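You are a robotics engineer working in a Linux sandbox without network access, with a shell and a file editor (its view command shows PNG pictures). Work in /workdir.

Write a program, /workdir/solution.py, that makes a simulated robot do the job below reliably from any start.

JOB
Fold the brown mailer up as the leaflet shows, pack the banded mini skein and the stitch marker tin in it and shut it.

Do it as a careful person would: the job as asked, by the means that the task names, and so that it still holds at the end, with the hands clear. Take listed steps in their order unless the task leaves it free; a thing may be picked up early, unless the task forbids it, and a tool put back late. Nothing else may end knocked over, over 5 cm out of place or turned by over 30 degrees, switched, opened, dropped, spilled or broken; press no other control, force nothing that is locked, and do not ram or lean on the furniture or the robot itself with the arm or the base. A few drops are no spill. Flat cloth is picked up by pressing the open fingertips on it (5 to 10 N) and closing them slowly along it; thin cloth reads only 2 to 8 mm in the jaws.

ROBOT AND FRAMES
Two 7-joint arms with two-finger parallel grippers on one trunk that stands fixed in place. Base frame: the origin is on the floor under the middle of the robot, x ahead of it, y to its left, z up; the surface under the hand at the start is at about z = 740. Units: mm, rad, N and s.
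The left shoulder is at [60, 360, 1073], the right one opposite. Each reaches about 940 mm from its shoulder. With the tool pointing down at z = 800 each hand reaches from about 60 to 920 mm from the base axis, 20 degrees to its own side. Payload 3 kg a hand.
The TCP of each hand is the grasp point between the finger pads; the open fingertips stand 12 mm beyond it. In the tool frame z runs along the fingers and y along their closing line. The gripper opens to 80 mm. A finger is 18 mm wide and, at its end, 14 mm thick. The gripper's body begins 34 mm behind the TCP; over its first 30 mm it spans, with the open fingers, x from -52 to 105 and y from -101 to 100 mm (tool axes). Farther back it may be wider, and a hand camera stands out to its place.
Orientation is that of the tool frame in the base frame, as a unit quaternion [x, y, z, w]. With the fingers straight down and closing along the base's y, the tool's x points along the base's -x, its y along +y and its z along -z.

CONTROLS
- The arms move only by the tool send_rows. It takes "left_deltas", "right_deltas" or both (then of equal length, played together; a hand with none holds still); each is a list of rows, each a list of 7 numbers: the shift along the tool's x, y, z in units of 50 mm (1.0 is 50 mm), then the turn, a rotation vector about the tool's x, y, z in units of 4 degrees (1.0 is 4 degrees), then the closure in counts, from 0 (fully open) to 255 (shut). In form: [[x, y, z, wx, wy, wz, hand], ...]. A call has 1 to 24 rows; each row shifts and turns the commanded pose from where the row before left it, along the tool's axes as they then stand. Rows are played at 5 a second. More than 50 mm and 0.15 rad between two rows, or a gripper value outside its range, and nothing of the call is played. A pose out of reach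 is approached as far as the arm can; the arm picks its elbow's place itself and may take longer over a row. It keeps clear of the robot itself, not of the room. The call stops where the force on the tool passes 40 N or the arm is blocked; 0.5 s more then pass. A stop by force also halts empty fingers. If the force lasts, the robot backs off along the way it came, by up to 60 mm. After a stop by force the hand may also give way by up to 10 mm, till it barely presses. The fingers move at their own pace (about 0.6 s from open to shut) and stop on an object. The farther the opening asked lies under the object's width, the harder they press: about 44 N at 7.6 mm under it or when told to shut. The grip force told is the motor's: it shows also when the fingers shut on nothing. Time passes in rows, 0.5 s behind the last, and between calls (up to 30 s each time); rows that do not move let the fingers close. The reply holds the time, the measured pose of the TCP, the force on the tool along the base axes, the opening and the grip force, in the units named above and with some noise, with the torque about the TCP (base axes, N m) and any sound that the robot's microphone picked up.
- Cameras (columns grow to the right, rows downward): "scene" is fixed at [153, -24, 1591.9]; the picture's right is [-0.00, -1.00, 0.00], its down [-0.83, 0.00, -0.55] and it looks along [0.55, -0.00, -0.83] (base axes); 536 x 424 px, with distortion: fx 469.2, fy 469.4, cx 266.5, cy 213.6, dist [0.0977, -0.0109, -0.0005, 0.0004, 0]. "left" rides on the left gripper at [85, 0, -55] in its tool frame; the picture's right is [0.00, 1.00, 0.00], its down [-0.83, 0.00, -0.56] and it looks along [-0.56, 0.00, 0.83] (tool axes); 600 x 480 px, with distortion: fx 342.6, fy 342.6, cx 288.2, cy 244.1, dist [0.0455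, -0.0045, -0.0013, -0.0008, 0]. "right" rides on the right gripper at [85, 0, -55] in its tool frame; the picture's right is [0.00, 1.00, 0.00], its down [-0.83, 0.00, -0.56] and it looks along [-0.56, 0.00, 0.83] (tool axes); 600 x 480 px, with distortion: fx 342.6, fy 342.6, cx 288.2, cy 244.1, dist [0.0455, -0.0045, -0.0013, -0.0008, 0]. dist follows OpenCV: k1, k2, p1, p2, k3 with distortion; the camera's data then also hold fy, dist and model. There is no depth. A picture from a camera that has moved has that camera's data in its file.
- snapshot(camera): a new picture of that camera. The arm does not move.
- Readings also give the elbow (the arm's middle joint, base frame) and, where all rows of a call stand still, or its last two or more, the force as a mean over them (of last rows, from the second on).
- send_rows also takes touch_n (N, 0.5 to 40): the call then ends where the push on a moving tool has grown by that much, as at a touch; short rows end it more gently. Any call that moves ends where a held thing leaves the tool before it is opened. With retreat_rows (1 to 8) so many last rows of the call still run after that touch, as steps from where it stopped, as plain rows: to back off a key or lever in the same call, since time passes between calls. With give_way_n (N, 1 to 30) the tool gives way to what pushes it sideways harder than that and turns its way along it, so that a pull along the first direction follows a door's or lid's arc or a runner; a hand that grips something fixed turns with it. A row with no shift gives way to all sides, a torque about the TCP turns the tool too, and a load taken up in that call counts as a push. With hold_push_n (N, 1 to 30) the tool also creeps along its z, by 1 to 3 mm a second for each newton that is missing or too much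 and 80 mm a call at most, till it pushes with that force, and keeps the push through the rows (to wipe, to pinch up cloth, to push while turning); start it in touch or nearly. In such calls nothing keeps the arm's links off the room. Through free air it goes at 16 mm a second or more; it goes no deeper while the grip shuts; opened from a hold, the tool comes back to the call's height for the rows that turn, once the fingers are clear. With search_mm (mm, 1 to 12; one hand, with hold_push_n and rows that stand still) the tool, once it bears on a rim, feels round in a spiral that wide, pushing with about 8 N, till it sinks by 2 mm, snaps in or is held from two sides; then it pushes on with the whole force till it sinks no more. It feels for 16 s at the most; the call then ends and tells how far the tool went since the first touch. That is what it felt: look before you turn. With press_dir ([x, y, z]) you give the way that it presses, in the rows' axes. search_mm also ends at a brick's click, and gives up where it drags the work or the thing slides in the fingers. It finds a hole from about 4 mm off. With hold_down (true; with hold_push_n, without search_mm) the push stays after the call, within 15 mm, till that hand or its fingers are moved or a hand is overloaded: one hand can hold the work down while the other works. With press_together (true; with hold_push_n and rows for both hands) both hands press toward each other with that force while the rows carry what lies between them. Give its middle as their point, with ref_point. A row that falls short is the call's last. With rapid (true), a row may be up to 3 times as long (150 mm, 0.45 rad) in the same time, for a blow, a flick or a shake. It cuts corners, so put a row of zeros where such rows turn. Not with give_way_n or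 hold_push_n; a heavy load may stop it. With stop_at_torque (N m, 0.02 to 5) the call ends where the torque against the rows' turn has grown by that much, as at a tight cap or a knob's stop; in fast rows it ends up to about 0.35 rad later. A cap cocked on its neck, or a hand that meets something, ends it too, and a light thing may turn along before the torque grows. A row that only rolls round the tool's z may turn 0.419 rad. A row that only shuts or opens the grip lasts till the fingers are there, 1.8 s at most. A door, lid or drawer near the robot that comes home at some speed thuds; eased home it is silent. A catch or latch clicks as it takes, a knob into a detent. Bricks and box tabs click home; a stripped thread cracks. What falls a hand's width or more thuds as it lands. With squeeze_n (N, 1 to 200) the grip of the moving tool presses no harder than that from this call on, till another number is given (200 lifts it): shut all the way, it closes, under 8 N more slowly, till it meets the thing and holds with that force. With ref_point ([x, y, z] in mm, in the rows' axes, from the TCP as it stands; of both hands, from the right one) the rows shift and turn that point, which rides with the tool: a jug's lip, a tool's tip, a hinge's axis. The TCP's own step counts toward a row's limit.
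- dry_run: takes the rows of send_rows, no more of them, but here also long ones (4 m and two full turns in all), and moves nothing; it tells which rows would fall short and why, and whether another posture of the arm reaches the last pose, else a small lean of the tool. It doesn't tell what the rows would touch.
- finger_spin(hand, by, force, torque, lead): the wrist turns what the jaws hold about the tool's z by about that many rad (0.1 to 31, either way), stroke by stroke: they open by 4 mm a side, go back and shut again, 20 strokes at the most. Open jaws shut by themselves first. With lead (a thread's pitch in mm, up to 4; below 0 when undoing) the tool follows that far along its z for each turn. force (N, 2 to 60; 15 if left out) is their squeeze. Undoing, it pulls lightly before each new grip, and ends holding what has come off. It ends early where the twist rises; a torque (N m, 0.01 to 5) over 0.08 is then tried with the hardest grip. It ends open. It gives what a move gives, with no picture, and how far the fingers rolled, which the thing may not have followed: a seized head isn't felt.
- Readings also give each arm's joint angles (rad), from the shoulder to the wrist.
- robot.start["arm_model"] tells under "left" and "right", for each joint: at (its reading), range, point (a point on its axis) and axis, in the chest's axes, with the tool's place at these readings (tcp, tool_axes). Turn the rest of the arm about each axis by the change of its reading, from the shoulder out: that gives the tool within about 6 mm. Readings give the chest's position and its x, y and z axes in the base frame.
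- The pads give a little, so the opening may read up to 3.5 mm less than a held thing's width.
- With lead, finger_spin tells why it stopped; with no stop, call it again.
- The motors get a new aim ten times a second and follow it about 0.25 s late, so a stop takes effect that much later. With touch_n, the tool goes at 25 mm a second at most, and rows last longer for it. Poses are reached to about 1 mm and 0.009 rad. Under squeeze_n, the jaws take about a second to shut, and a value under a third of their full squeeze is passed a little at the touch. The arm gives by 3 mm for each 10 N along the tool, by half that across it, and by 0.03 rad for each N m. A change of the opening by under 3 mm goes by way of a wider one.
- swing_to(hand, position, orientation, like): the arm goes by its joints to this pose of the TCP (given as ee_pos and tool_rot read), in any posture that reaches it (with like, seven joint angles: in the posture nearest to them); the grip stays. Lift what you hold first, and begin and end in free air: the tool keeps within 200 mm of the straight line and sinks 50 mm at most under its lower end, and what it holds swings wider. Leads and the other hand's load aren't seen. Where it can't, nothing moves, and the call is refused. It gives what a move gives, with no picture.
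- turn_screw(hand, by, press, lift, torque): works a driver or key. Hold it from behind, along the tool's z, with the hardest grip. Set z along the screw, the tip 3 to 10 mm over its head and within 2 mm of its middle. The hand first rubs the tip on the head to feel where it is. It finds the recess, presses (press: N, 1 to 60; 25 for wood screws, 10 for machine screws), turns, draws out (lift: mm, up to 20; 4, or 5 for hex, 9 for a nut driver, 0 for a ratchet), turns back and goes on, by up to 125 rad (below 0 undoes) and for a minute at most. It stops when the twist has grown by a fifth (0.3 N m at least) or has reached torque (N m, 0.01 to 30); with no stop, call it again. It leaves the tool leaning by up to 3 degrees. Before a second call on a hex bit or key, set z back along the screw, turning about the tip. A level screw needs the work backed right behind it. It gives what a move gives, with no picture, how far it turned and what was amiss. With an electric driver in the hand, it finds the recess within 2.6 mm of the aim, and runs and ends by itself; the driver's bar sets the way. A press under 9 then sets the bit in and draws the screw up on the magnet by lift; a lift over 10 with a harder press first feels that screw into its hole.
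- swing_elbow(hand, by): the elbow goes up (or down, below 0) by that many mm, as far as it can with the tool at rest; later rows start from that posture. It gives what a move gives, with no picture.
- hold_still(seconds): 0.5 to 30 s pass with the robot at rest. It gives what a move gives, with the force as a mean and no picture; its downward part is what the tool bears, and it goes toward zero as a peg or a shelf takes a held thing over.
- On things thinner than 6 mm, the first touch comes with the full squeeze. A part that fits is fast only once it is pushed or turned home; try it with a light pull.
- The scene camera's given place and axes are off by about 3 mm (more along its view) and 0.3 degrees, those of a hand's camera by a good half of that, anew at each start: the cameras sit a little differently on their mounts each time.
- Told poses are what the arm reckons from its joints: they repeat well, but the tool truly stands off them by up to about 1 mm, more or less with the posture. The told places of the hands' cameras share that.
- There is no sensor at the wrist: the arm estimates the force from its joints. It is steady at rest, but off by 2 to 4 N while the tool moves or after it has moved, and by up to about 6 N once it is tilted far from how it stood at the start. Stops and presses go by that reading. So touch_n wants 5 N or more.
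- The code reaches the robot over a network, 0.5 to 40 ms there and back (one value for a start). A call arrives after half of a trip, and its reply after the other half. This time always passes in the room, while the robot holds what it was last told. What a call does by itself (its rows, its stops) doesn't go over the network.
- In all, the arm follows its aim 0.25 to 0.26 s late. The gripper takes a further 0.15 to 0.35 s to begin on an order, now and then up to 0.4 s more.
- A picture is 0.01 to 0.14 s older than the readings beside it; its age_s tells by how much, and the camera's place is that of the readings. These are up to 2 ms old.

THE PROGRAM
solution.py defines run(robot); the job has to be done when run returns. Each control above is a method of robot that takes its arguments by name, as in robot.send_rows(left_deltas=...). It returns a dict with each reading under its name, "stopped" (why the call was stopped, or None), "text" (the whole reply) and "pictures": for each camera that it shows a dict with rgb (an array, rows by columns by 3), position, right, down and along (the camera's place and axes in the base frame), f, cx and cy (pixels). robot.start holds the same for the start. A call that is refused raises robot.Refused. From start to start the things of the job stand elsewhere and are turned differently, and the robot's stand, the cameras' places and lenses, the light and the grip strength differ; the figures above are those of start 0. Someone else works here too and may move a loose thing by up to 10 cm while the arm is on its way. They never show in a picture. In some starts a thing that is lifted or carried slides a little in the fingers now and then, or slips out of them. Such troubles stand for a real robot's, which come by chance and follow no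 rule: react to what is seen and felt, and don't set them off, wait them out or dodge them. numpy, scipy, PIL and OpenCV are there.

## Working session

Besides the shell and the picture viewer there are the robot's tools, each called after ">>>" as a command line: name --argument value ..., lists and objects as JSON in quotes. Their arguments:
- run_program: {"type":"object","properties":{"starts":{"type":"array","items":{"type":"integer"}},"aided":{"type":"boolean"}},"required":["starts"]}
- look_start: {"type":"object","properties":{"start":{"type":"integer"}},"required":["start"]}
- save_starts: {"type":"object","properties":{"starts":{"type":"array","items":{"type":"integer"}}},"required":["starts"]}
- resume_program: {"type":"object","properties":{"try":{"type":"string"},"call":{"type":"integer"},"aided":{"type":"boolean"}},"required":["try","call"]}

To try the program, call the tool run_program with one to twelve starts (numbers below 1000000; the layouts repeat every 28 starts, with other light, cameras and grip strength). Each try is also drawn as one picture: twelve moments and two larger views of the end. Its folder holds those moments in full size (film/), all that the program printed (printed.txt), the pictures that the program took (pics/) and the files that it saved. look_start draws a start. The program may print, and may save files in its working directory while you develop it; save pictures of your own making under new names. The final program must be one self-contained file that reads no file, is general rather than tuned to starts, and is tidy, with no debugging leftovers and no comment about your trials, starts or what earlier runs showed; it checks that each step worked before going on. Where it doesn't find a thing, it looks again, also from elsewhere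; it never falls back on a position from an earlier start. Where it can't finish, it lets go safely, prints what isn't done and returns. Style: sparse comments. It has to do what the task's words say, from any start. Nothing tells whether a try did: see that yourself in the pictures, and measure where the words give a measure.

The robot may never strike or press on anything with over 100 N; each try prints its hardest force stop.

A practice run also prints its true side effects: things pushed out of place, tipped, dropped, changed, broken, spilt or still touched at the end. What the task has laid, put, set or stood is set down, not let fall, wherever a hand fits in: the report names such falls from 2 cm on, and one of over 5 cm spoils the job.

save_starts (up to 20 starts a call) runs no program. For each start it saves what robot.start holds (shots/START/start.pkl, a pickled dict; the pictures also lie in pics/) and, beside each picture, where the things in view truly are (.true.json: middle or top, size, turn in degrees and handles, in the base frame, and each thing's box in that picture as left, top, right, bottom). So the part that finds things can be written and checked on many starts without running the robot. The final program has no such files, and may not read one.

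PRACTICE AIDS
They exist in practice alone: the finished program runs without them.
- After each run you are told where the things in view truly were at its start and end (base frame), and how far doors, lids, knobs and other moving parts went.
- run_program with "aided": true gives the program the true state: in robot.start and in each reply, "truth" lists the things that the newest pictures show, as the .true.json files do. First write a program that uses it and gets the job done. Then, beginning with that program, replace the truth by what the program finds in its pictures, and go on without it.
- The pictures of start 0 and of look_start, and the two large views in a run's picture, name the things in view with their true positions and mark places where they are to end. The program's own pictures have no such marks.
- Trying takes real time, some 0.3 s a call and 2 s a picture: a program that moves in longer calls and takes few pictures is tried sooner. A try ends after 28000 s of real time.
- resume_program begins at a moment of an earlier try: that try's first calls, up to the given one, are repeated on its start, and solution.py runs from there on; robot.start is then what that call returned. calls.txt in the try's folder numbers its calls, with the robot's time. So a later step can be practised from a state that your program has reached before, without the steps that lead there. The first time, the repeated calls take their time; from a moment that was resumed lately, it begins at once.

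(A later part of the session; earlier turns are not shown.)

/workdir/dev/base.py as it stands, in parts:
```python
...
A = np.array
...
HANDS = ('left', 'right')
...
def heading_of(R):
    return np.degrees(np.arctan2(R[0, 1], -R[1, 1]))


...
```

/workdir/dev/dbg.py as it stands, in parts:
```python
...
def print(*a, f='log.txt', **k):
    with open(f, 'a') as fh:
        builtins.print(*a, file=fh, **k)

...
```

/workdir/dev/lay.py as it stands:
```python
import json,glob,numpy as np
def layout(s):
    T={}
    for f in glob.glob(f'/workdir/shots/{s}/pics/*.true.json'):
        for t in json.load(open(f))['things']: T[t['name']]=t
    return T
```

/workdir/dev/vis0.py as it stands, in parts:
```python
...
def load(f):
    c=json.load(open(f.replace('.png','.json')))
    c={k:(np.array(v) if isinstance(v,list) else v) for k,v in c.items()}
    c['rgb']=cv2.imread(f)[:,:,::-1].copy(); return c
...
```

```bash
cd /workdir; ls runs/057_start14 runs/057_start14/film; grep -n "cage" runs/05[67]_start*/log.txt | cut -c1-200
```

```text
runs/057_start14:
calls.txt
film
film.png
log.txt
looks.pkl
pics
printed.txt
solution.py
trace.pkl

runs/057_start14/film:
00_0s.png
01_5s.png
02_11s.png
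03_18s.png
04_28s.png
05_33s.png
06_33s.png
07_40s.png
08_47s.png
09_56s.png
10_61s.png
11_66s.png
runs/056_start10/log.txt:20:cage 0.5528846153846154 [ 0.2 -0.3  0. ] 0.20070672502110654
runs/056_start14/log.txt:18:cage 0.4703196347031963 [-1.6  1.1  0. ] 0.45560014403579885
runs/057_start0/log.txt:28:cage 0.8944099378881988 [ 1.1 -2.   0. ] 0.4813526445393279
runs/057_start0/log.txt:29:39 66s cage l(-163 -78 7.6)w0.0 r(100 236 8.5)w0.0  
runs/057_start0/log.txt:30:40 68s cage l(-163 -78 0.9)w0.0 r(101 236 1.8)w0.0  
runs/057_start0/log.txt:31:41 69s cage l(-155 -70 1.2)w0.0 r(93 230 1.4)w0.0  
runs/057_start0/log.txt:32:42 75s cage l(-167 -65 0.7)F(-12 -10 3)w0.0 r(119 221 3.0)F(13 12 0)w0.0 |M 476 -48 742 y-96 t0 
runs/057_start0/log.txt:33:43 76s cage l(-168 -66 0.8)w0.7 r(117 223 2.2)w0.0 |M 472 -64 742 y-94 t0 stopped in row 4 (left hand): the force on the tool passed its limit at 40 N (the readings are from
runs/057_start0/log.txt:43:cage 0.8559322033898306 [ 0.3 -2.8  0. ] 0.579607596995686
runs/057_start0/log.txt:44:62 107s cage l(-154 -80 8.9)w0.0 r(160 81 8.7)w0.0  
runs/057_start0/log.txt:45:63 109s cage l(-154 -79 1.5)w0.0 r(160 81 1.4)w0.0  
runs/057_start0/log.txt:46:64 110s cage l(-150 -71 1.8)w0.0 r(150 70 1.5)w0.0 |M 479 -68 742 y-96 t0 
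runs/057_start0/log.txt:47:65 111s cage l(-152 -69 1.5)w0.0 r(152 69 1.2)w0.0 |M 460 -90 741 y-99 t0 
runs/057_start0/log.txt:48:66 112s cage l(-160 -77 60.5)w0.0 r(160 76 59.5)w0.0  
runs/057_start10/log.txt:20:cage 0.943502824858757 [0.3 0.4 0. ] 0.13234228730222242
runs/057_start10/log.txt:21:34 56s cage l(-99 237 7.6)w0.0 r(163 -81 7.8)w0.0  
runs/057_start10/log.txt:22:35 57s cage l(-99 237 1.2)w0.0 r(163 -80 0.4)w0.0  
runs/057_start10/log.txt:23:36 58s cage l(-92 232 1.1)w0.0 r(156 -73 0.2)w0.0  
runs/057_start10/log.txt:24:37 60s cage l(-91 233 1.1)F(-0 -7 13)w0.0 r(155 -74 0.5)w0.0 |M 395 262 742 y-53 t0 stopped in row 4 (left hand): the force on the tool passed its limit at 40 N (the readin
runs/057_start10/log.txt:34:cage 0.9766081871345029 [ 0.3 -0.1  0. ] -0.2881731462350956
runs/057_start10/log.txt:35:54 91s cage l(-101 236 8.2)w0.0 r(162 -80 7.6)w0.0  
runs/057_start10/log.txt:36:55 92s cage l(-101 237 1.3)w0.0 r(163 -80 0.7)w0.0  
runs/057_start10/log.txt:37:56 94s cage l(-94 232 1.2)w0.0 r(155 -72 0.5)w0.0  
runs/057_start10/log.txt:38:57 96s cage l(-89 237 2.3)w3.8 r(152 -71 0.2)w0.0 |M 364 243 742 y-68 t0 stopped in row 9 (left hand): the force on the tool passed its limit at 40 N (the readings are from
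runs/057_start10/log.txt:48:cage 0.9929577464788732 [1.1 0.  0. ] 0.22156293156662343
runs/057_start10/log.txt:49:74 126s cage l(-96 240 8.3)w0.0 r(160 -80 8.0)w0.0  
runs/057_start10/log.txt:50:75 127s cage l(-97 240 1.2)w0.0 r(160 -80 0.9)w0.0  
runs/057_start10/log.txt:51:76 128s cage l(-89 235 1.3)w0.0 r(153 -72 0.7)w0.0  
runs/057_start10/log.txt:52:77 130s cage l(-90 233 1.2)w0.0 r(154 -69 0.8)w0.0 |M 349 232 742 y-81 t0 
runs/057_start10/log.txt:53:78 131s cage l(-99 238 59.8)w0.0 r(162 -76 59.4)w0.0  
runs/057_start14/log.txt:19:cage 0.868421052631579 [-1.2  1.   0. ] 0.5467859487405917
runs/057_start14/log.txt:20:28 48s cage l(-163 -83 8.8)w0.0 r(163 80 8.4)w0.0  
runs/057_start14/log.txt:21:29 50s cage l(-163 -83 1.7)w0.0 r(163 80 1.6)w0.0  
runs/057_start14/log.txt:22:30 51s cage l(-155 -75 1.7)w0.0 r(155 72 1.7)w0.0  
runs/057_start14/log.txt:23:31 56s cage l(-9 -83 1.9)w0.0 r(264 118 1.1)w0.0 |M 591 -57 742 y-126 t0 
runs/057_start14/log.txt:24:32 57s cage l(-15 -93 60.0)w0.0 r(270 126 60.8)w0.0  
runs/057_start7/log.txt:54:cage 0.8888888888888888 [-0.7 -2.1  0. ] -0.26389586299691814
runs/057_start7/log.txt:55:75 127s cage l(161 -79 8.5)w0.0 r(-100 239 8.7)w0.0  
runs/057_start7/log.txt:56:76 129s cage l(160 -79 1.8)w0.0 r(-100 239 1.3)w0.0  
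runs/057_start7/log.txt:57:77 130s cage l(154 -73 1.5)w0.0 r(-91 233 1.4)w0.0 |M 659 -146 742 y122 t0 
runs/057_start7/log.txt:58:78 136s cage l(158 -64 1.1)w0.0 r(-96 226 1.1)w0.0 |M 540 -131 742 y168 t0 
runs/057_start7/log.txt:59:79 139s cage l(155 -69 1.8)w0.0 r(-100 230 1.4)w0.0 |M 512 -136 742 y-156 t0 
runs/057_start7/log.txt:60:80 140s cage l(163 -76 60.7)w0.0 r(-107 235 60.9)w0.0  
runs/057_start7/log.txt:63:cage 0.9041095890410958 [ 0.  -1.4  0. ] 360.44166753944353
runs/057_start7/log.txt:64:87 153s cage l(-162 -78 7.2)w0.0 r(100 232 7.4)w0.0  
runs/057_start7/log.txt:65:88 154s cage l(-162 -78 0.6)w0.0 r(100 233 0.8)w0.0  
runs/057_start7/log.txt:66:89 156s cage l(-155 -68 0.7)w0.0 r(93 230 0.3)w0.0 |M 511 -134 742 y-156 t0 
runs/057_start7/log.txt:67:90 157s cage l(-161 -67 1.5)w0.0 r(96 231 2.3)w10.9 |M 500 -140 742 y-138 t0 stopped in row 8 (right hand): the force on the tool passed its limit at 40 N (the readings are 
runs/057_start7/log.txt:77:cage 0.9315789473684211 [-0.1 -1.   0. ] -0.5029320181325545
runs/057_start7/log.txt:78:109 190s cage l(-163 -78 8.7)w0.0 r(105 235 8.3)w0.0  
runs/057_start7/log.txt:79:110 191s cage l(-163 -79 1.5)w0.0 r(105 235 1.5)w0.0  
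runs/057_start7/log.txt:80:111 193s cage l(-156 -71 1.3)w0.0 r(96 228 1.3)w0.0  
runs/057_start7/log.txt:81:112 196s cage l(-152 -69 1.5)w0.0 r(92 233 1.7)w0.0 |M 479 -170 742 y-99 t0 
runs/057_start7/log.txt:82:113 198s cage l(-159 -76 60.0)w0.0 r(101 238 60.6)w0.0  
```

```bash
cd /workdir; cat dev/mont.py; python3 -c "
from PIL import Image
fs=['runs/057_start14/film/08_47s.png','runs/057_start14/film/09_56s.png']
ims=[Image.open(f) for f in fs]; print(ims[0].size)
W,H=ims[0].size
o=Image.new('RGB',(W*2,H))
for i,m in enumerate(ims): o.paste(m,(i*W,0))
o.save('/tmp/m.png')"; sed -n 30,36p runs/057_start0/log.txt | cut -c1-330; ls runs/057_start{0,7,10}/film
```

```text
import sys,glob
from PIL import Image,ImageDraw
out=sys.argv[1]; n=int(sys.argv[2]); fs=sys.argv[3:]
ims=[Image.open(f).convert('RGB') for f in fs]
w=max(i.width for i in ims);h=max(i.height for i in ims)
im=Image.new('RGB',(w*n,h*((len(ims)+n-1)//n)))
for k,i in enumerate(ims):
    ImageDraw.Draw(i).text((3,3),fs[k].split('/')[-1],fill=(255,255,0))
    im.paste(i,(w*(k%n),h*(k//n)))
im.save(out)
(640, 400)
40 68s cage l(-163 -78 0.9)w0.0 r(101 236 1.8)w0.0  
41 69s cage l(-155 -70 1.2)w0.0 r(93 230 1.4)w0.0  
42 75s cage l(-167 -65 0.7)F(-12 -10 3)w0.0 r(119 221 3.0)F(13 12 0)w0.0 |M 476 -48 742 y-96 t0 
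43 76s cage l(-168 -66 0.8)w0.7 r(117 223 2.2)w0.0 |M 472 -64 742 y-94 t0 stopped in row 4 (left hand): the force on the tool passed its limit at 40 N (the readings are from after the stop); the commanded
TROUBLE stopped in row 4 (left hand): the force on the tool passed its limit at 40 N (the readings are from after the stop); the commanded pose is now the measured one
44 77s let_go l(-165 -80 0.8)F(-5 -7 3)w24.1 |M 478 -61 742 y-96 t0 
45 78s let_go r(107 220 3.4)w24.1 |M 478 -65 742 y-96 t0 
runs/057_start0/film:
00_0s.png
01_23s.png
02_47s.png
03_75s.png
04_101s.png
05_130s.png
06_162s.png
07_202s.png
08_254s.png
09_315s.png
10_391s.png
11_465s.png

runs/057_start10/film:
00_0s.png
01_20s.png
02_37s.png
03_54s.png
04_66s.png
05_90s.png
06_103s.png
07_124s.png
08_139s.png
09_166s.png
10_189s.png
11_221s.png

runs/057_start7/film:
00_0s.png
01_38s.png
02_62s.png
03_98s.png
04_127s.png
05_182s.png
06_231s.png
07_319s.png
08_396s.png
09_553s.png
10_651s.png
11_753s.png
```

View /tmp/m.png

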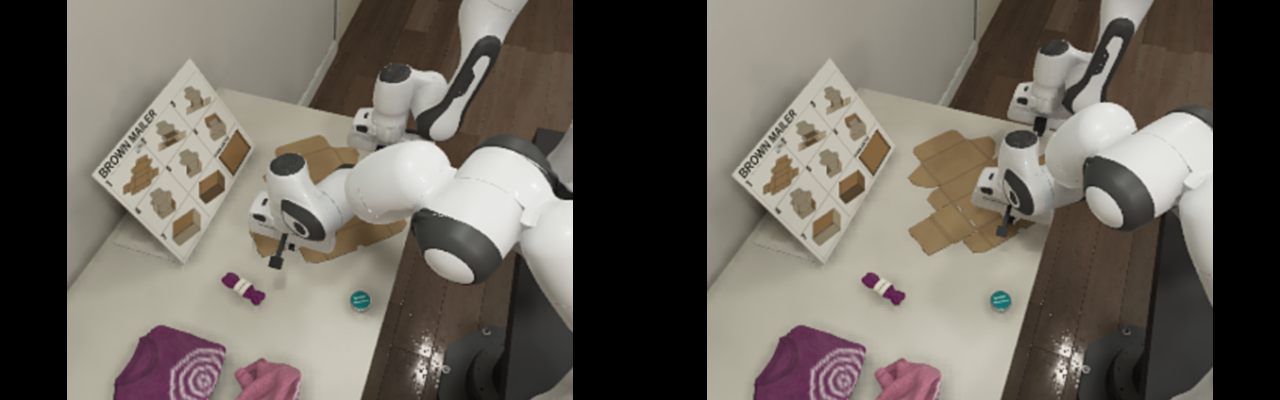

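```bash
cd /workdir; grep -l -i "drag\|def slide" runs/*/solution.py | tr '\n' ' '; echo; for d in 005_start3 006_start3 007_start3 008_start3; do echo $d; sed -n '/^def run/,$p' runs/$d/solution.py | head -30; cut -c1-200 runs/$d/log.txt 2>/dev/null| head -16; done
```

```text
runs/017_start27/solution.py runs/018_start27/solution.py runs/019_start27/solution.py runs/020_start27/solution.py runs/021_start27/solution.py runs/022_start27/solution.py runs/023_start27/solution.py runs/024_start27/solution.py runs/025_start27/solution.py runs/026_start27/solution.py runs/027_start27/solution.py runs/027_start55/solution.py runs/028_start27/solution.py runs/028_start55/solution.py runs/029_start55/solution.py runs/030_start55/solution.py runs/031_start55/solution.py runs/032_start55/solution.py runs/033_start55/solution.py runs/034_start55/solution.py runs/035_start55/solution.py runs/036_start55/solution.py runs/037_start55/solution.py runs/038_start55/solution.py runs/039_start55/solution.py runs/040_start55/solution.py runs/041_start55/solution.py runs/042_start55/solution.py runs/043_start55/solution.py runs/044_start55/solution.py runs/045_start55/solution.py runs/046_start55/solution.py runs/047_start55/solution.py runs/048_start55/solution.py runs/049_start55/solution.py runs/050_start55/solution.py runs/051_start55/solution.py runs/052_start55/solution.py runs/053_start55/solution.py 
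005_start3
def run(robot):
    b = Bot(robot)
    M = true_place(robot.start)
    RR = rot('y', 25) @ down(0)
    RL = rot('x', 4) @ down(180)
    b.swing('right', *M.at([50, 25, 100], RR)[:2])
    b.go({'right': [M.at([50, 25, 12], RR, 0)]})
    b.go({'right': [M.at([50, 25, 0], RR, 0)]}, step=2, touch_n=6)
    rep(b, M, 'touch', 'right')
    b.go({'right': [(*b.aim['right'], 0)] * 5}, hold_push_n=15, hold_down=True)
    print(b.last['text'])
    rep(b, M, 'hold', 'right')
    # left: tool y = +y of the mailer; the outer finger is at -y
    ref = (0, -40, TIP)
    b.swing('left', *M.at([-55, -130, 100], RL, ref=ref)[:2])
    b.go({'left': [M.at([-55, -130, 10], RL, 80, ref)]})
    rep(b, M, 'above')
    b.go({'left': [M.at([-55, -130, -4], RL, 80, ref)]}, step=1.5, touch_n=6)
    rep(b, M, 'touch')
    p, R = b.pose('left'); z = M.local(p + R @ ref)[2] + .7
    print('z', z)
    b.go({'left': [M.at([-55, -130, z], RL, 80, ref)]*2})
    rep(b, M, 'up')
    b.go({'left': [M.at([-55, -116, z], RL, 80, ref)]}, step=1, touch_n=6)
    rep(b, M, 'edge', pic='left')
    p, R = b.pose('left'); y = M.local(p + R @ ref)[1]
    print('y', y)
    L = -54 - y - .5
    for a0 in range(0, 90, 15):
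        b.go({'left': [M.at([-55, -54 - L * cos(a), z + L * sin(a) - a * .08], RL, 80, ref) for a in np.arange(a0 + 3, a0 + 16, 3)]})
006_start3
def run(robot):
    b = Bot(robot)
    M = true_place(robot.start)
    RR = rot('x', -35) @ down(90)
    RL = down(-90)
    b.swing('left', [400, 350, 1000], down(180))
    b.swing('right', *M.at([-10, 15, 100], RR)[:2])
    b.go({'right': [M.at([-10, 15, 16], RR, 80)]})
    b.go({'right': [M.at([-10, 15, 0], RR, 80)]}, step=2, touch_n=6)
    rep(b, M, 'touch', 'right')
    b.go({'right': [(*b.aim['right'], 80)] * 5}, hold_push_n=20, hold_down=True, press_dir=list(RR.T @ -UP))
    rep(b, M, 'hold', 'right')
    ref = (-9, 0, TIP); X = -26
    b.swing('left', *M.at([X, -130, 100], RL, ref=ref)[:2])
    b.go({'left': [M.at([X, -130, 10], RL, 0, ref)]})
    b.go({'left': [M.at([X, -130, -4], RL, 0, ref)]}, step=1.5, touch_n=6)
    rep(b, M, 'touch')
    p, R = b.pose('left'); z = M.local(p + R @ ref)[2] + .7
    b.go({'left': [M.at([X, -130, z], RL, 0, ref)]*2})
    b.go({'left': [M.at([X, -116, z], RL, 0, ref)]}, step=1, touch_n=6)
    rep(b, M, 'edge', pic='left')
    p, R = b.pose('left'); y = M.local(p + R @ ref)[1]
    print('y', y)
    L = -54 - y - 1
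    for a0 in range(0, 90, 15):
        b.go({'left': [M.at([X, -54 - L * cos(a), z + L * sin(a) - a * .08], RL, 0, ref) for a in np.arange(a0, a0 + 16, 3)]})
        rep(b, M, 'a%d' % (a0 + 15), 'left')
    rep(b, M, 'up', pic='left')
    b.go({'left': [M.at([X, -130, 60], RL, 0, ref)]}, step=10)
    for i in range(4):
9 touch  r tip [-10.7  14.3   8.3] err [0. 0. 0.] F [ 2.4 -1.6  4.2] w 80.0 |  | box [547 -39 741] yaw -96.0 tilt 0 stopped in row 7 (right hand): the force on the tool changed by as much as was asked
11 hold  r tip [-10.7  14.4   8. ] err [0. 0. 0.] F [ 6.4 -6.  18.3] w 80.0 |  | box [547 -39 741] yaw -96.0 tilt 0 
17 touch  l tip [ -25.1 -139.     0.5] err [0. 0. 0.] F [ 1.   0.6 -0.4] w 0.0 r tip [-10.9  14.6   8. ] err [-0.2  0.2  0. ] F [ 5.6 -4.1 20.7] w 80.0 |  | box [547 -39 741] yaw -96.0 tilt 0 stopped 
21 edge  l tip [ -26.3 -128.8    0.7] err [0. 0. 0.] F [-0.7  0.9  1. ] w 0.0 r tip [-11.1  15.8   7.9] err [-0.4  1.4 -0.1] F [ 4.5 -1.  19.4] w 80.0 |  | box [549 -39 741] yaw -96.0 tilt 0 stopped i
y -119.75295359120747
23 a15  l tip [ -26.8 -125.5   16.5] err [-0.7  0.1 -0.2] F [0.6 0.2 0.5] w 0.0 |  | box [549 -39 741] yaw -96.0 tilt 0 
25 a30  l tip [ -26.  -118.7   31.8] err [-0.   0.3  0.6] F [0.6 1.2 0.4] w 0.0 |  | box [549 -39 741] yaw -96.0 tilt 0 
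27 a45  l tip [ -25.6 -108.5   42.7] err [ 0.4  0.3 -0.7] F [-1.  1.  1.] w 0.0 |  | box [549 -39 741] yaw -96.0 tilt 0 
28 a60  l tip [-26.6 -95.6  52.3] err [-0.6 -0.2 -0.2] F [-0.2  1.  -0.4] w 0.0 |  | box [549 -39 741] yaw -96.0 tilt 0 
30 a75  l tip [-25.7 -79.6  58.3] err [0.3 0.1 0.6] F [-1.3 -0.3  0.1] w 0.0 |  | box [549 -39 741] yaw -96.0 tilt 0 
32 a90  l tip [-26.1 -63.2  58.9] err [-0.  -0.2  0.2] F [0.4 0.9 1. ] w 0.0 |  | box [549 -39 741] yaw -96.0 tilt 0 
32 up  l tip [-26.1 -63.2  58.9] err [-0.  -0.2  0.2] F [0.4 0.9 1. ] w 0.0 r tip [-11.1  15.8   7.9] err [-0.4  1.4 -0.1] F [ 4.  -0.8 19.9] w 80.0 |  | box [549 -39 741] yaw -96.0 tilt 0 
34 rel  l tip [ -25.9 -138.7   60.4] err [0.1 0.2 0.4] F [-0.   0.1  1.2] w 0.0 |  | box [549 -39 741] yaw -96.0 tilt 0 
36 rel  l tip [ -26.2 -138.5   60.3] err [-0.2  0.5  0.3] F [0.2 0.3 0.4] w 0.0 |  | box [549 -39 741] yaw -96.0 tilt 0 
39 rel  l tip [ -26.1 -138.5   60.3] err [-0.1  0.5  0.3] F [-0.   0.5  0.4] w 0.0 |  | box [549 -38 741] yaw -96.0 tilt 0 
49 rel  l tip [ -26.2 -138.5   60.3] err [-0.2  0.5  0.3] F [-0.2  0.1 -0.2] w 0.0 |  | box [549 -38 741] yaw -96.0 tilt 0 
007_start3
def run(robot):
    b = Bot(robot)
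    M = true_place(robot.start)
    RR = rot('x', -35) @ down(90)
    b.swing('left', [400, 350, 1000], down(180))
    b.swing('right', *M.at([-10, 25, 100], RR)[:2])
    b.go({'right': [M.at([-10, 25, 16], RR, 80)]})
    b.go({'right': [M.at([-10, 25, 0], RR, 80)]}, step=2, touch_n=6)
    b.go({'right': [(*b.aim['right'], 80)] * 5}, hold_push_n=28, hold_down=True, press_dir=list(RR.T @ -UP))
    rep(b, M, 'hold', 'right')
    X = -26
    first = True
    for name, RL, ref, gap in [('side', down(-90), (-9, 0, TIP), 0), ('corner20', rot('x', 20) @ down(-90), (-9, 0, TIP), 0), ('corner-10', rot('x', -8) @ down(-90), (-9, 0, TIP), 0), ('corner5', rot('x', 5) @ down(-90), (-9, 0, TIP), 0), ('corner45', rot('x', 45) @ down(90), (-9, 0, TIP), 0)]:
        try:
            b.swing('left', *M.at([X, -135, 60], RL, ref=ref)[:2])
        except robot.Refused as e:
            print(name, e); continue
        if first: rep(b, M, 'see', 'left', 'left'); first = False
        b.go({'left': [M.at([X, -135, 14], RL, gap, ref)]})
        b.go({'left': [M.at([X, -135, -4], RL, gap, ref)]}, step=1.5, touch_n=6)
        p, R = b.pose('left'); z = M.local(p + R @ ref)[2] + .2
        b.go({'left': [M.at([X, -128, z], RL, gap, ref)]*2})
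        b.go({'left': [M.at([X, -110, z], RL, gap, ref)]}, step=1, touch_n=6)
        p, R = b.pose('left'); y = M.local(p + R @ ref)[1]
        print(name, 'y', y, 'z', z, b.last['stopped'] is not None)
        for d in (2, 4):
            L = -54 - y - d
            b.go({'left': [M.at([X, -54 - L, z], RL, gap, ref)] * 3}, step=1)
            rep(b, M, 'pre%d' % d)
            for aa in ([1, 2, 3], [5, 7, 9, 12]):
11 hold  r tip [-10.3  25.5   8. ] err [0. 0. 0.] F [ 8.1 -7.7 24.6] w 80.0 |  | box [547 -38 741] yaw -96.0 tilt 0 
13 see  l tip [ -25.6 -144.5   60.2] err [0. 0. 0.] F [-0.1  0.7  1.6] w 80.0 |  | box [548 -38 741] yaw -96.0 tilt 0 
side y -119.86393695609046 z 0.41896859749892884 True
23 pre2  l tip [ -25.9 -128.1    0.2] err [ 0.  -1.3 -0.2] F [ 0.7 -1.9  0.3] w 0.0 r tip [-10.6  27.1   7.5] err [-0.4  1.6 -0.4] F [ 7.  -4.2 26.7] w 80.0 |  | box [549 -38 741] yaw -96.0 tilt 0 
    3 1.9 [ 0.4 -3.7 -0.8]
    12 0.0 [-1.   0.7  0.4]
   rel 0.0
31 pre4  l tip [ -25.9 -127.7    0.1] err [ 0.1 -2.8 -0.3] F [-0.9 -4.4  1. ] w 0.0 r tip [-10.8  27.3   7.5] err [-0.6  1.7 -0.4] F [ 5.8 -3.7 26.7] w 80.0 |  | box [549 -38 741] yaw -96.0 tilt 0 
    3 1.9 [ 0.7 -3.6  0.1]
    12 8.9 [ 1.3 -6.  -0.9]
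   rel -0.0
corner20 y -110.73070707847499 z 6.720707457265985 False
47 pre2  l tip [ -25.7 -118.6    4.1] err [ 0.3 -1.5  0.5] F [ 0.1 -1.1 -0.7] w 0.0 r tip [-11.2  27.8   7.8] err [-0.9  2.2 -0.1] F [ 5.6 -2.9 27.5] w 80.0 |  | box [550 -38 741] yaw -96.0 tilt 0 
    3 -0.0 [ 1.   0.9 -0.2]
    12 -0.0 [1.2 0.4 1.2]
   rel -0.0
008_start3
def run(robot):
    b = Bot(robot)
    M = true_place(robot.start)
    RR = rot('x', -45) @ down(90)
    b.swing('left', [400, 350, 1000], down(180))
    b.swing('right', *M.at([-10, 30, 100], RR)[:2])
    b.go({'right': [M.at([-10, 30, 16], RR, 80)]})
    b.go({'right': [M.at([-10, 30, 0], RR, 80)]}, step=2, touch_n=6)
    b.go({'right': [(*b.aim['right'], 80)] * 5}, hold_push_n=25, hold_down=True, press_dir=list(RR.T @ -UP))
    rep(b, M, 'hold', 'right')
    X = -26
    RL, ref, gap = down(-90), (-9, 0, TIP), 0
    b.swing('left', *M.at([X, -135, 60], RL, ref=ref)[:2])
    rep(b, M, 'see', 'left', 'left')
    b.go({'left': [M.at([X, -128, 8], RL, gap, ref)]})
    b.go({'left': [M.at([X, -128, -4], RL, gap, ref)]}, step=1.5, touch_n=6)
    p, R = b.pose('left'); z = M.local(p + R @ ref)[2] - .3
    b.go({'left': [M.at([X, -126, z], RL, gap, ref)]*2})
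    L = 62
    b.go({'left': [M.at([X, -54 - L - 4, z], RL, gap, ref)] + [M.at([X, -54 - L * cos(a), z + L * sin(a) + 1.5 * (1 - cos(a))], RL, gap, ref) for a in [0, 0, 0, 2, 6, 12, 20, 30, 40]]})
    rep(b, M, '40')
    b.go({'left': [M.at([X, -130, 40], RL, gap, ref)]})
    print('rel', F(b)); b.last = robot.hold_still(seconds=3); print('rel', F(b))
    b.go({'left': [M.at([X, -130, 3], RL, gap, ref)]})
    b.go({'left': [M.at([X, -54 - 66 * cos(a), 66 * sin(a) - 10], RL, gap, ref) for a in [15, 20, 30]]})
    for top in (60, 90, 110, 130, 150):
        def at(a):
            if a <= 90: return M.at([X, -54 - 67.5 * cos(a) - 1.5, 66 * sin(a) - 12], RL, gap, ref)
            return M.at([X, -54 - 50 * cos(a) - 1.5 * sin(a), 50 * sin(a) + 1.5 - 1.5 * cos(a)], rot('x', 20) @ RL, gap, ref)
        b.go({'left': [at(a) for a in range(30, top + 1, 10)]})
10 hold  r tip [-13.7  34.9  13.6] err [0. 0. 0.] F [ 4.7 -6.8 17.6] w 80.0 |  | box [553 -35 742] yaw -96.0 tilt 0 
13 see  l tip [ -26.  -144.3   60.7] err [0. 0. 0.] F [ 0.   0.5 -0.4] w 80.0 |  | box [555 -35 742] yaw -97.0 tilt 0 
20 40  l tip [ -26.  -110.    40.5] err [0.  0.6 0.4] F [ 0.6 -0.3 -1.1] w 0.0 r tip [-14.2  36.2  11.8] err [-0.5  1.3 -1.7] F [ 5.5 -7.4 23. ] w 80.0 |  | box [555 -35 742] yaw -97.0 tilt 0 
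rel 0.0
rel 0.0
28 top60  l tip [-25.7 -98.1  45.9] err [0.3 0.1 0.7] F [1.1 0.  2.1] w 0.0 |  | box [555 -34 742] yaw -97.0 tilt 0 
rel 0.0
rel 0.0
35 top90  l tip [-26.2 -64.4  53.5] err [-0.1  0.1 -0.5] F [ 1.  -0.1 -0.5] w 0.0 |  | box [555 -34 742] yaw -97.0 tilt 0 
rel 0.0
rel 0.0
43 top110  l tip [-25.9 -46.8  45.8] err [ 0.2 -0.  -0.1] F [-1.2  1.1  0.2] w 0.0 |  | box [555 -34 742] yaw -97.0 tilt 0 
rel 0.0
rel 0.0
53 top130  l tip [-26.3 -30.6  37.8] err [-0.2  0.8  0.1] F [-0.3 -0.3 -0.4] w 0.0 |  | box [555 -34 742] yaw -97.0 tilt 0 
rel 0.0
```

```bash
cd /workdir; for d in 016_start27 017_start27 018_start27 019_start27; do echo == $d; awk '/def (drag|slide)/{p=1;print;next} p&&/^    def /{p=0} p' runs/$d/solution.py | cut -c1-170 | head -24; cut -c1-210 runs/$d/log.txt 2>/dev/null| grep -i "drag\|slide" | head -8; done
```

```text
== 016_start27
== 017_start27
    def slide(self, h, M, goal):
        a = self.a
        spot, turn = A([0, 42, 0.]), wrap(goal.yaw - M.yaw)
        R = down(-SIDE[h] * 125 - turn / 2 - M.yaw)
        a.move(h, M.at(spot + UP * 60, R, 80))
        self.press(h, M, spot[:2], R, 9)
        spot[2] = M.local(a.point(h))[2]
        a.move(h, goal.at(spot, R), step=10, turn=4, hold_push_n=9)
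        a.aim[h] = (a.pose(h)[0], a.aim[h][1])
        a.shift(h, UP * 60)

1 3s slide l(0 42 60.7)F(0 -1 -0)w80.1  | 535 -109 741 y-112 t0 
5 8s slide l(-10 29 2.7)F(4 3 9)w80.1  | 530 -102 741 y-112 t0 
6 9s slide l(-12 27 56.9)F(1 0 -2)w80.1  | 530 -102 741 y-112 t0 
== 018_start27
    def slide(self, h, M, goal):
        a = self.a
        spot, turn = A([0, 42, 0.]), wrap(goal.yaw - M.yaw)
        R = down(-SIDE[h] * 125 - turn / 2 - M.yaw)
        a.move(h, M.at(spot + UP * 60, R, 80))
        self.press(h, M, spot[:2], R, 9)
        spot[2] = M.local(a.point(h))[2]
        a.move(h, goal.at(spot, R), step=10, turn=4, hold_push_n=9)
        a.aim[h] = (a.pose(h)[0], a.aim[h][1])
        a.shift(h, UP * 60)

== 019_start27
    def slide(self, h, M, goal):
        a = self.a
        spot, turn = A([0, 42, 0.]), wrap(goal.yaw - M.yaw)
        R = down(-SIDE[h] * 125 - turn / 2 - M.yaw)
        a.move(h, M.at(spot + UP * 60, R, 80))
        self.press(h, M, spot[:2], R, 9)
        spot[2] = M.local(a.point(h))[2]
        a.move(h, goal.at(spot, R), step=10, turn=4, hold_push_n=9)
        a.aim[h] = (a.pose(h)[0], a.aim[h][1])
        a.shift(h, UP * 60)
```

```bash
cd /workdir/dev; cat >> env.py <<'E'
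def trace(d):
    f=open(glob.glob('/workdir/runs/%s'%d)[0]+'/trace.pkl','rb'); o={}
    while True:
        try: n,name,r=pickle.load(f)
        except EOFError: return o
        o[n]=r
E
python3 -c "
exec(open('env.py').read())
for d,ns in (('057_start0',(41,42,43)),('057_start10',(36,37,56,57)),('057_start7',(77,78,79,89,90))):
  T=trace(d)
  for n in ns:
    r=T[n]; m=[t for t in r['truth'] if t['name']=='brown mailer'][0]
    print(d,n,m['centre'],m['yaw'],[ (r[h+'_ee_pos'],np.round(Rot.from_quat(r[h+'_tool_rot']).as_matrix()[:2,2]*57,1).tolist(),round(heading_of(Rot.from_quat(r[h+'_tool_rot']).as_matrix()))) for h in HANDS], round(np.linalg.norm(A(r['left_ee_pos'])-r['right_ee_pos'])), [r[h+'_elbow'] for h in HANDS])
print(trace('057_start7')[90]['text'][:1500])
"; sed -n 41,44p ../runs/057_start0/calls.txt | cut -c1-300
```

```text
057_start0 41 [579.0, -9.0, 741.0] -148.0 [([673.0, 132.8, 753.2], [0.0, 0.2], 90), ([622.5, -253.3, 753.4], [0.1, -0.2], -90)] 389 [[335.0, 283.9, 1233.0], [313.0, -334.9, 1277.0]]
057_start0 42 [476.0, -48.0, 742.0] -96.0 [([428.6, 124.6, 752.7], [-0.5, 0.6], 90), ([682.9, -189.5, 755.0], [0.6, -0.6], -90)] 404 [[245.9, 266.9, 1324.9], [334.9, -305.0, 1240.0]]
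057_start0 43 [472.0, -64.0, 742.0] -94.0 [([417.7, 108.4, 752.8], [-0.6, 0.7], 91), ([685.9, -196.4, 754.2], [0.7, -0.6], -90)] 406 [[242.1, 260.0, 1325.0], [337.0, -309.1, 1239.0]]
057_start10 36 [411.0, 291.0, 741.0] -53.0 [([540.5, 504.3, 753.1], [-0.2, 0.1], 90), ([446.4, 122.9, 752.2], [0.0, -0.2], -90)] 393 [[284.8, 404.0, 1305.9], [272.8, -185.1, 1247.9]]
057_start10 37 [395.0, 262.0, 742.0] -53.0 [([526.1, 474.6, 753.1], [0.1, 0.2], 90), ([429.8, 93.7, 752.5], [0.0, -0.2], -90)] 393 [[279.0, 392.0, 1313.0], [266.8, -196.9, 1265.9]]
057_start10 56 [386.0, 260.0, 742.0] -56.0 [([525.6, 467.2, 753.2], [-0.1, -0.2], 90), ([413.5, 91.4, 752.5], [0.0, -0.2], -90)] 392 [[277.9, 390.0, 1314.0], [259.0, -195.1, 1272.0]]
057_start10 57 [364.0, 243.0, 742.0] -68.0 [([550.1, 414.4, 754.3], [-0.2, -0.0], 90), ([354.6, 75.5, 752.2], [0.0, -0.3], -90)] 391 [[286.1, 364.9, 1309.1], [236.8, -195.0, 1291.9]]
057_start7 77 [659.0, -146.0, 742.0] 122.0 [([639.3, 23.6, 753.5], [0.1, 0.1], 90), ([509.9, -346.3, 753.4], [0.0, -0.0], -90)] 392 [[327.0, 243.9, 1221.1], [270.9, -358.9, 1322.9]]
057_start7 78 [540.0, -131.0, 742.0] 168.0 [([398.9, -35.1, 753.1], [0.1, 0.1], 90), ([587.0, -371.8, 753.1], [-0.2, -0.0], -90)] 386 [[241.1, 207.1, 1297.0], [297.2, -371.9, 1297.0]]
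057_start7 79 [512.0, -136.0, 742.0] -156.0 [([342.6, -136.3, 753.8], [0.1, 0.1], 90), ([696.7, -305.5, 753.4], [-0.2, 0.0], -90)] 392 [[219.9, 161.2, 1276.1], [338.0, -345.0, 1243.0]]
057_start7 89 [511.0, -134.0, 742.0] -156.0 [([625.1, -8.9, 752.7], [-0.1, 0.1], 90), ([519.3, -381.8, 752.3], [-0.2, 0.0], -90)] 388 [[324.1, 231.9, 1216.0], [275.1, -358.0, 1318.9]]
057_start7 90 [500.0, -140.0, 742.0] -138.0 [([574.8, 17.7, 753.5], [-0.2, -0.0], 90), ([582.9, -376.1, 754.3], [0.0, -0.2], -90)] 394 [[307.0, 244.0, 1251.8], [295.9, -355.0, 1299.2]]
time: 157.4
left_ee_pos: [574.8, 17.7, 753.5]
left_tool_rot: [0.706, 0.708, -0.001, -0.001]
left_wrist_force: [-1.5, 1.8, 0.1]
left_moment: [0.09, -0.15, -0.15]
left_width: 0.0
left_gripper_force: 18.2
left_joint angles: [0.38, 0.74, 0.201, 1.899, -0.271, 0.531, -0.806]
left_elbow: [307.0, 244.0, 1251.8]
right_ee_pos: [582.9, -376.1, 754.3]
right_tool_rot: [0.708, -0.707, 0.001, 0.001]
right_wrist_force: [2.5, -0.7, -0.5]
right_moment: [-0.17, 0.21, -0.03]
right_width: 10.9
right_gripper_force: 0.1
right_joint angles: [0.044, 0.553, -0.061, 2.265, 0.098, 0.326, -1.674]
right_elbow: [295.9, -355.0, 1299.2]
left joints allow a turn about the tool's z of: [3.316, -3.665]
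right joints allow a turn about the tool's z of: [4.363, -2.793]
chest position: [-0.5, 0.2, 1072.8]
chest axes: [[1.0, 0.0001, 0.0008], [-0.0001, 1.0, -0.0002], [-0.0008, 0.0002, 1.0]]
stops so far: 1, the hardest at 40 N
stopped in row 8 (right hand): the force on the tool passed its limit at 40 N (the readings are from after the stop); the commanded pose is now the measured one
41 69.2 s send_rows
42 74.6 s send_rows
43 75.7 s send_rows
44 77.0 s send_rows
```

```bash
cd /workdir; grep -h "buckle.*touch" runs/05[67]*/log.txt runs/04*/log.txt runs/03*/log.txt| cut -c1-100; cut -c1-200 runs/057_start10/log.txt | sed -n '54,200p'
```

```text
74 126s buckle l(-26 -138 0.4)w0.0  touch
75 129s buckle r(-26 300 0.1)w0.0  touch
170 330s buckle l(-247 -0 0.2)w0.0  touch
171 333s buckle r(248 1 0.1)w0.0  touch
87 147s buckle l(26 300 1.0)w0.0  touch
121 211s buckle l(-25 -138 0.5)w0.0  touch
122 214s buckle r(-26 300 0.1)w0.0  touch
218 413s buckle r(247 -0 0.4)w0.0  touch
8 15s buckle l(-26 -138 0.1)F(-1 -1 -1)w0.0  | 524 -90 742 y-110 t0 touch
9 19s buckle r(-26 301 0.2)F(0 -2 2)w0.0  | 524 -90 742 y-110 t0 touch
8 16s buckle l(-26 -138 0.2)F(-2 -2 1)w0.0  | 524 -90 741 y-110 t0 touch
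9 19s buckle r(-26 301 0.2)F(0 -1 1)w0.0  | 524 -90 741 y-110 t0 touch
41 102s buckle l(-248 -1 0.1)F(-5 -2 -0)w0.0 lfe=-15 lbe=-11 rfe=-15 rbe=-11 | 522 -88 741 y-111 t0 
42 104s buckle r(247 0 0.2)F(-0 -2 0)w0.0 lfe=-15 lbe=-11 rfe=-15 rbe=-11 | 522 -88 741 y-111 t0 tou
3 202s buckle l(-248 -0 0.1)F(0 -0 -0)w0.0 F=90 B=69 lfe=94 lbe=82 rfe=92 rbe=83 | 523 -89 741 y-111
4 205s buckle r(248 0 0.3)F(1 -1 1)w0.0 F=90 B=69 lfe=94 lbe=82 rfe=92 rbe=83 | 523 -89 741 y-111 t0
79 134s look l(-180 81 270.3)w79.7 r(182 88 269.7)w79.7  
STEP 1 after call 83
84 139s start_walls l(-79 250 120.3)w0.0 r(150 -141 120.7)w0.0  
85 142s buckle l(27 300 4.1)w0.0 r(26 -138 3.8)w0.0  
86 145s buckle r(26 -138 -4.8)w0.0  
87 147s buckle l(26 300 1.0)w0.0  touch
88 148s buckle l(26 295 1.0)w0.0 r(26 -133 0.2)w0.0  
89 150s buckle l(26 295 2.2)F(1 6 0)w0.0 r(26 -129 0.1)w0.0 |M 347 232 742 y-81 t0 
90 154s buckle r(26 -132 6.1)w0.0 F=19 |M 344 232 742 y-81 t0 
91 156s buckle r(26 -126 6.5)F(-1 -9 3)w0.0 |M 348 233 741 y-81 t0 
92 160s buckle l(27 275 46.3)F(-0 6 2)w0.0 tuck=50  
93 160s buckle l(27 303 37.1)w0.0 r(26 -132 5.5)w0.0 tuck=22 |M 343 231 742 y-81 t0 
94 164s look l(-180 87 269.8)w79.9 r(181 74 270.6)w79.7 |M 353 231 742 y-79 t0 
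STEP 2 after call 98
99 172s fold_front l(-17 46 68.8)w79.9 r(25 -139 11.2)w0.0  
100 173s fold_front l(-22 16 61.0)w79.9 r(26 -138 5.4)w0.0  
101 174s press l(-22 16 12.0)w79.9  
102 176s press l(-22 16 8.1)w79.9  touch
103 177s press l(-22 16 7.8)F(-0 -3 12)w79.9  
104 179s fold_front r(26 -121 11.7)w0.0  
105 182s fold_front r(25 -26 35.1)w0.0 F=133 |M 355 231 741 y-79 t0 
106 184s fold_front r(25 -19 26.0)F(4 -3 17)w0.0 F=148 lfe=-28 rfe=-28  
107 185s let_go l(-22 13 28.1)w79.9  
108 189s pull_back l(10 254 6.0)w70.1 F=150 lfe=-32 rfe=-32  
109 192s pull_back l(10 221 37.5)w70.6 tuck=60 lfe=-33 rfe=-33  
110 192s pull_back l(10 225 44.4)w70.3 lid=4 tuck=51  
111 198s pull_back l(10 229 44.7)F(-1 7 2)w9.6 F=151 B=4 lid=11 tuck=54 lfe=-38 rfe=-38 |M 353 231 741 y-79 t0 
112 200s pull_back l(10 171 160.6)F(2 -2 -6)w9.4 F=154 B=36 lid=8 tuck=16 lfe=-46 rfe=-46 ro=2 |M 357 232 750 y-79 t9 
113 203s pull_back l(10 27 214.1)F(-3 3 -5)w8.2 F=162 B=81 lid=4 tuck=-30 lfe=-73 rfe=-73 rbe=-2 |M 355 232 757 y-79 t17 
114 205s pull_back B=85 tuck=-10 lfe=-71 rfe=-72 |M 355 231 751 y-79 t10 
115 207s pull_back l(10 126 198.5)w2.9 F=160 B=53 tuck=22  
116 209s pull_back l(6 127 198.6)w49.4 F=154 B=61 tuck=7 lfe=-54 rfe=-54 |M 356 230 741 y-80 t0 
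117 210s pull_back l(6 127 238.5)w49.2 B=36 lid=0 tuck=3  
118 214s fold_back l(22 158 25.8)w0.0 F=157 B=121 lid=-96 tuck=-42 lfe=-60 rfe=-60 |M 347 229 741 y-80 t0 
119 216s fold_back l(24 70 53.5)w0.0 B=137 lid=-70 tuck=-102 lfe=-62 lbe=-4 rfe=-62 rbe=-4 ro=0  
120 221s fold_back l(24 31 35.6)w0.0 r(24 -30 43.5)w0.0 F=124 B=148 lid=-46 tuck=-140 lfe=-38 lbe=-28 rfe=-38 rbe=-28 |M 347 227 741 y-80 t0 stopped in row 18 (left hand): the force on the tool passed
TROUBLE stopped in row 18 (left hand): the force on the tool passed its limit at 42 N (the readings are from after the stop); the commanded pose is now the measured one
TROUBLE stopped in row 18 (left hand): the force on the tool passed its limit at 42 N (the readings are from after the stop); the commanded pose is now the measured one
```

```bash
cd /workdir; for s in 0 7; do grep "pull_back\|fold_back" runs/057_start$s/log.txt | cut -c1-170; echo; done; awk '/STEP 6/,0' runs/057_start0/log.txt | cut -c1-190
```

```text
95 169s pull_back r(-10 254 6.4)w69.8 lfe=-40 rfe=-40  
96 172s pull_back r(-10 222 39.0)w70.2 F=152 tuck=59 lfe=-42 rfe=-42  
97 172s pull_back r(-10 226 44.4)w70.2 lid=4 tuck=50  
98 178s pull_back r(-10 226 44.8)w2.5 lid=-0 tuck=90 lfe=-45 rfe=-45  
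99 181s pull_back r(-10 177 163.5)w2.9 B=37 lid=11 tuck=42  
100 183s pull_back r(-10 27 214.5)w2.9 B=94 lid=8 tuck=-9  
102 188s pull_back r(-9 129 199.3)w2.5 B=61 lid=5 tuck=24  
103 190s pull_back r(-9 128 198.7)w50.4 B=58 lid=2 tuck=20  
104 191s pull_back r(-10 129 238.1)w50.4 B=44 lid=1 tuck=17  
105 196s fold_back r(-25 150 25.8)w0.0 B=53  
106 198s fold_back r(-26 64 54.5)w0.0 B=89  
107 202s fold_back l(-26 -30 44.3)w0.0 r(-26 28 28.2)F(3 3 26)w0.0 F=124 B=140 lid=-28 lfe=-25 lbe=-6 rfe=-25 rbe=-6 |M 452 -88 741 y-100 t0 
108 208s fold_back B=144 lid=-34 lbe=-16 rbe=-16  
109 211s fold_back l(-26 -86 44.9)w0.0 r(-26 116 38.5)w0.0 F=91 B=80 lid=-15 lbe=-3 rbe=-3 |M 448 -88 741 y-100 t0 
110 213s fold_back l(-80 -119 110.3)w0.0 r(200 192 70.8)w0.0  

142 255s pull_back r(-14 251 5.7)w69.6  
143 258s pull_back r(-14 219 38.4)w70.4 tuck=62 lfe=-29 rfe=-29  
144 258s pull_back r(-14 223 43.8)w70.1 lid=4 tuck=54  
145 262s pull_back r(-14 224 44.8)F(-4 8 -1)w2.9 lid=0 tuck=91  
146 265s pull_back r(-13 173 163.9)F(-1 6 -1)w2.9 B=36 lid=13 tuck=42 lfe=-32 rfe=-32  
147 267s pull_back r(-12 24 212.9)w2.9 B=95 lid=7 tuck=-11  
149 272s pull_back r(-12 125 199.6)w2.9 B=62 lid=5 tuck=24  
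150 274s pull_back r(-11 125 199.4)w50.4 B=59 lid=2 tuck=19  
151 275s pull_back r(-13 125 237.4)w50.3 B=45 lid=1 tuck=16  
152 280s fold_back r(-29 146 25.4)w0.0 B=54  
153 282s fold_back r(-27 59 54.5)w0.0 B=93  
154 287s fold_back l(-25 -39 43.8)w0.0 r(-27 19 30.2)F(2 5 35)w0.0 F=116 B=144 lid=-29 lfe=-16 lbe=-14 rfe=-16 rbe=-14 |M 478 -171 741 y-101 t0 
155 293s fold_back B=149 lid=-37 lbe=-30 rbe=-30  
156 295s fold_back l(-25 -97 44.9)w0.0 r(-29 106 38.4)w0.0 F=89 B=84 lid=-17 lbe=-13 rbe=-13 |M 476 -171 741 y-100 t0 
157 297s fold_back l(-78 -131 110.2)w0.0 r(197 185 70.9)w0.0  

STEP 6 after call 182
183 354s hold_front l(-45 -54 38.1)w36.0  
184 356s hold_front l(-45 -54 38.1)w2.5  
185 356s hold_front l(-44 -55 38.2)w2.5 B=67 |M 501 -110 742 y-98 t0 
186 360s raise_side r(221 -6 11.7)w50.0  
187 363s raise_side r(175 -7 48.8)w50.0 ro=2 rt=13 ri=42  
188 364s raise_side r(180 -7 46.9)w50.0 rt=11 ri=38  
189 369s raise_side r(180 -7 48.1)w2.5 ro=0 rt=8 ri=66  
190 371s raise_side r(155 -7 98.5)w2.9 ro=42 rt=4 ri=36  
191 373s raise_side r(96 -7 123.1)w2.9 rbe=89 ro=88 rt=-4 ri=5  
193 377s raise_side r(135 -7 112.9)w2.9 rbe=82 ro=60 rt=1 ri=24  
194 378s raise_side r(134 -7 112.4)w50.0 ro=50  
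195 379s raise_side r(134 -7 147.0)w50.0 B=69 ro=46  
196 380s roll_side r(209 -6 86.4)w50.0  
197 382s roll_side r(132 -6 83.2)w50.0 rbe=84 ro=77 rt=7 ri=43  
198 383s roll_side r(115 -6 77.7)w50.4 rbe=87 ro=83 rt=10 ri=53  
199 385s roll_side r(102 -7 71.1)F(5 -1 5)w50.0 rbe=91 ro=90 rt=17 ri=58  
200 386s roll_side r(73 -7 64.7)w50.0 rt=22 ri=72  
201 387s roll_side l(-45 -55 38.0)w29.5  
202 389s roll_side l(-175 -31 125.5)w79.9 ri=73  
203 391s roll_side l(-120 109 117.5)w79.9 rt=20  
204 396s roll_side l(-117 28 117.8)w79.9 B=91 ri=76 lw=2 |M 499 -108 741 y-96 t0 
205 398s roll_side r(76 -8 32.0)w42.1 rfe=92 ro=88 ri=123  
206 400s roll_side r(81 -7 29.7)w27.4 B=89 rfe=90 ro=90 ri=136 |M 497 -110 741 y-95 t0 
207 402s roll_side r(90 -9 28.9)w9.0 rt=53 ri=125 lw=6 |M 501 -110 742 y-97 t0 
208 403s roll_side r(91 -9 28.6)w8.6 rt=57 ri=122  
209 404s roll_side r(90 -9 28.9)w9.4 ri=121 lw=4  
210 409s roll_side r(89 -8 23.7)F(5 -8 32)w10.8 rt=90 ri=90  heard: click, click
211 410s roll_side r(90 -9 23.8)w10.1 lw=3  
212 412s roll_side r(90 -9 24.0)w29.9  
213 413s roll_side r(91 -13 107.7)w29.9 lid=-12 |M 500 -109 741 y-95 t0 
215 416s roll_side r(197 -70 120.5)w29.9  
216 418s roll_side l(-250 -7 100.4)w79.9  
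217 421s look l(-190 -60 269.8)w79.9 r(185 -78 271.0)w79.6  
STEP 7 after call 221
222 426s hold_front r(45 -54 38.2)w36.0  
223 428s hold_front r(45 -54 38.1)w2.5  
224 428s hold_front r(45 -54 38.2)w2.5 |M 500 -110 742 y-98 t0 
225 432s raise_side l(-220 -6 11.4)w50.0  
226 435s raise_side l(-175 -6 48.2)w50.4 lo=2 lt=13 li=41  
227 436s raise_side l(-179 -7 46.8)w50.0 lt=12 li=38  
228 441s raise_side l(-175 -6 46.4)w2.9 lo=8 li=53 |M 500 -108 743 y-98 t1 
229 443s raise_side l(-149 -6 98.7)w2.9 lbe=85 lo=43 lt=4 li=30 |M 501 -106 748 y-98 t4 
230 445s raise_side l(-92 -7 121.5)w2.9 lbe=89 lo=88 lt=-4 li=1  
232 450s raise_side l(-130 -7 112.6)w2.9 lbe=87 lo=59 lt=2 li=19  
233 451s raise_side l(-131 -7 112.5)w50.0 lo=49 li=18  
234 452s raise_side l(-131 -7 147.0)w50.0 lo=45  
235 453s roll_side l(-210 -6 87.5)w50.0 lo=29 lt=8 li=38 |M 500 -111 741 y-98 t0 
236 455s roll_side l(-131 -6 82.7)w50.0 lo=44 lt=12 li=85  
237 456s roll_side l(-115 -6 77.4)w50.0 lo=52 li=90  
238 457s roll_side l(-105 -6 75.7)F(-6 -4 16)w50.4 lo=60 lt=11  
239 459s roll_side l(-79 -6 76.7)F(-9 -6 29)w50.0 lo=74 lt=99 li=2 |M 500 -113 742 y-99 t0 
240 461s roll_side r(43 -54 38.3)w30.6  
241 464s roll_side r(172 -27 125.1)w79.9 li=1  
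242 465s roll_side l(-89 -2 72.7)w49.0 lo=63 lt=84 li=21 |M 497 -124 741 y-98 t0 stopped in row 3 (left hand): the force on the tool passed its limit at 45 N (the readings are from after the
TROUBLE stopped in row 3 (left hand): the force on the tool passed its limit at 45 N (the readings are from after the stop); the commanded pose is now the measured one
TROUBLE stopped in row 3 (left hand): the force on the tool passed its limit at 45 N (the readings are from after the stop); the commanded pose is now the measured one
```

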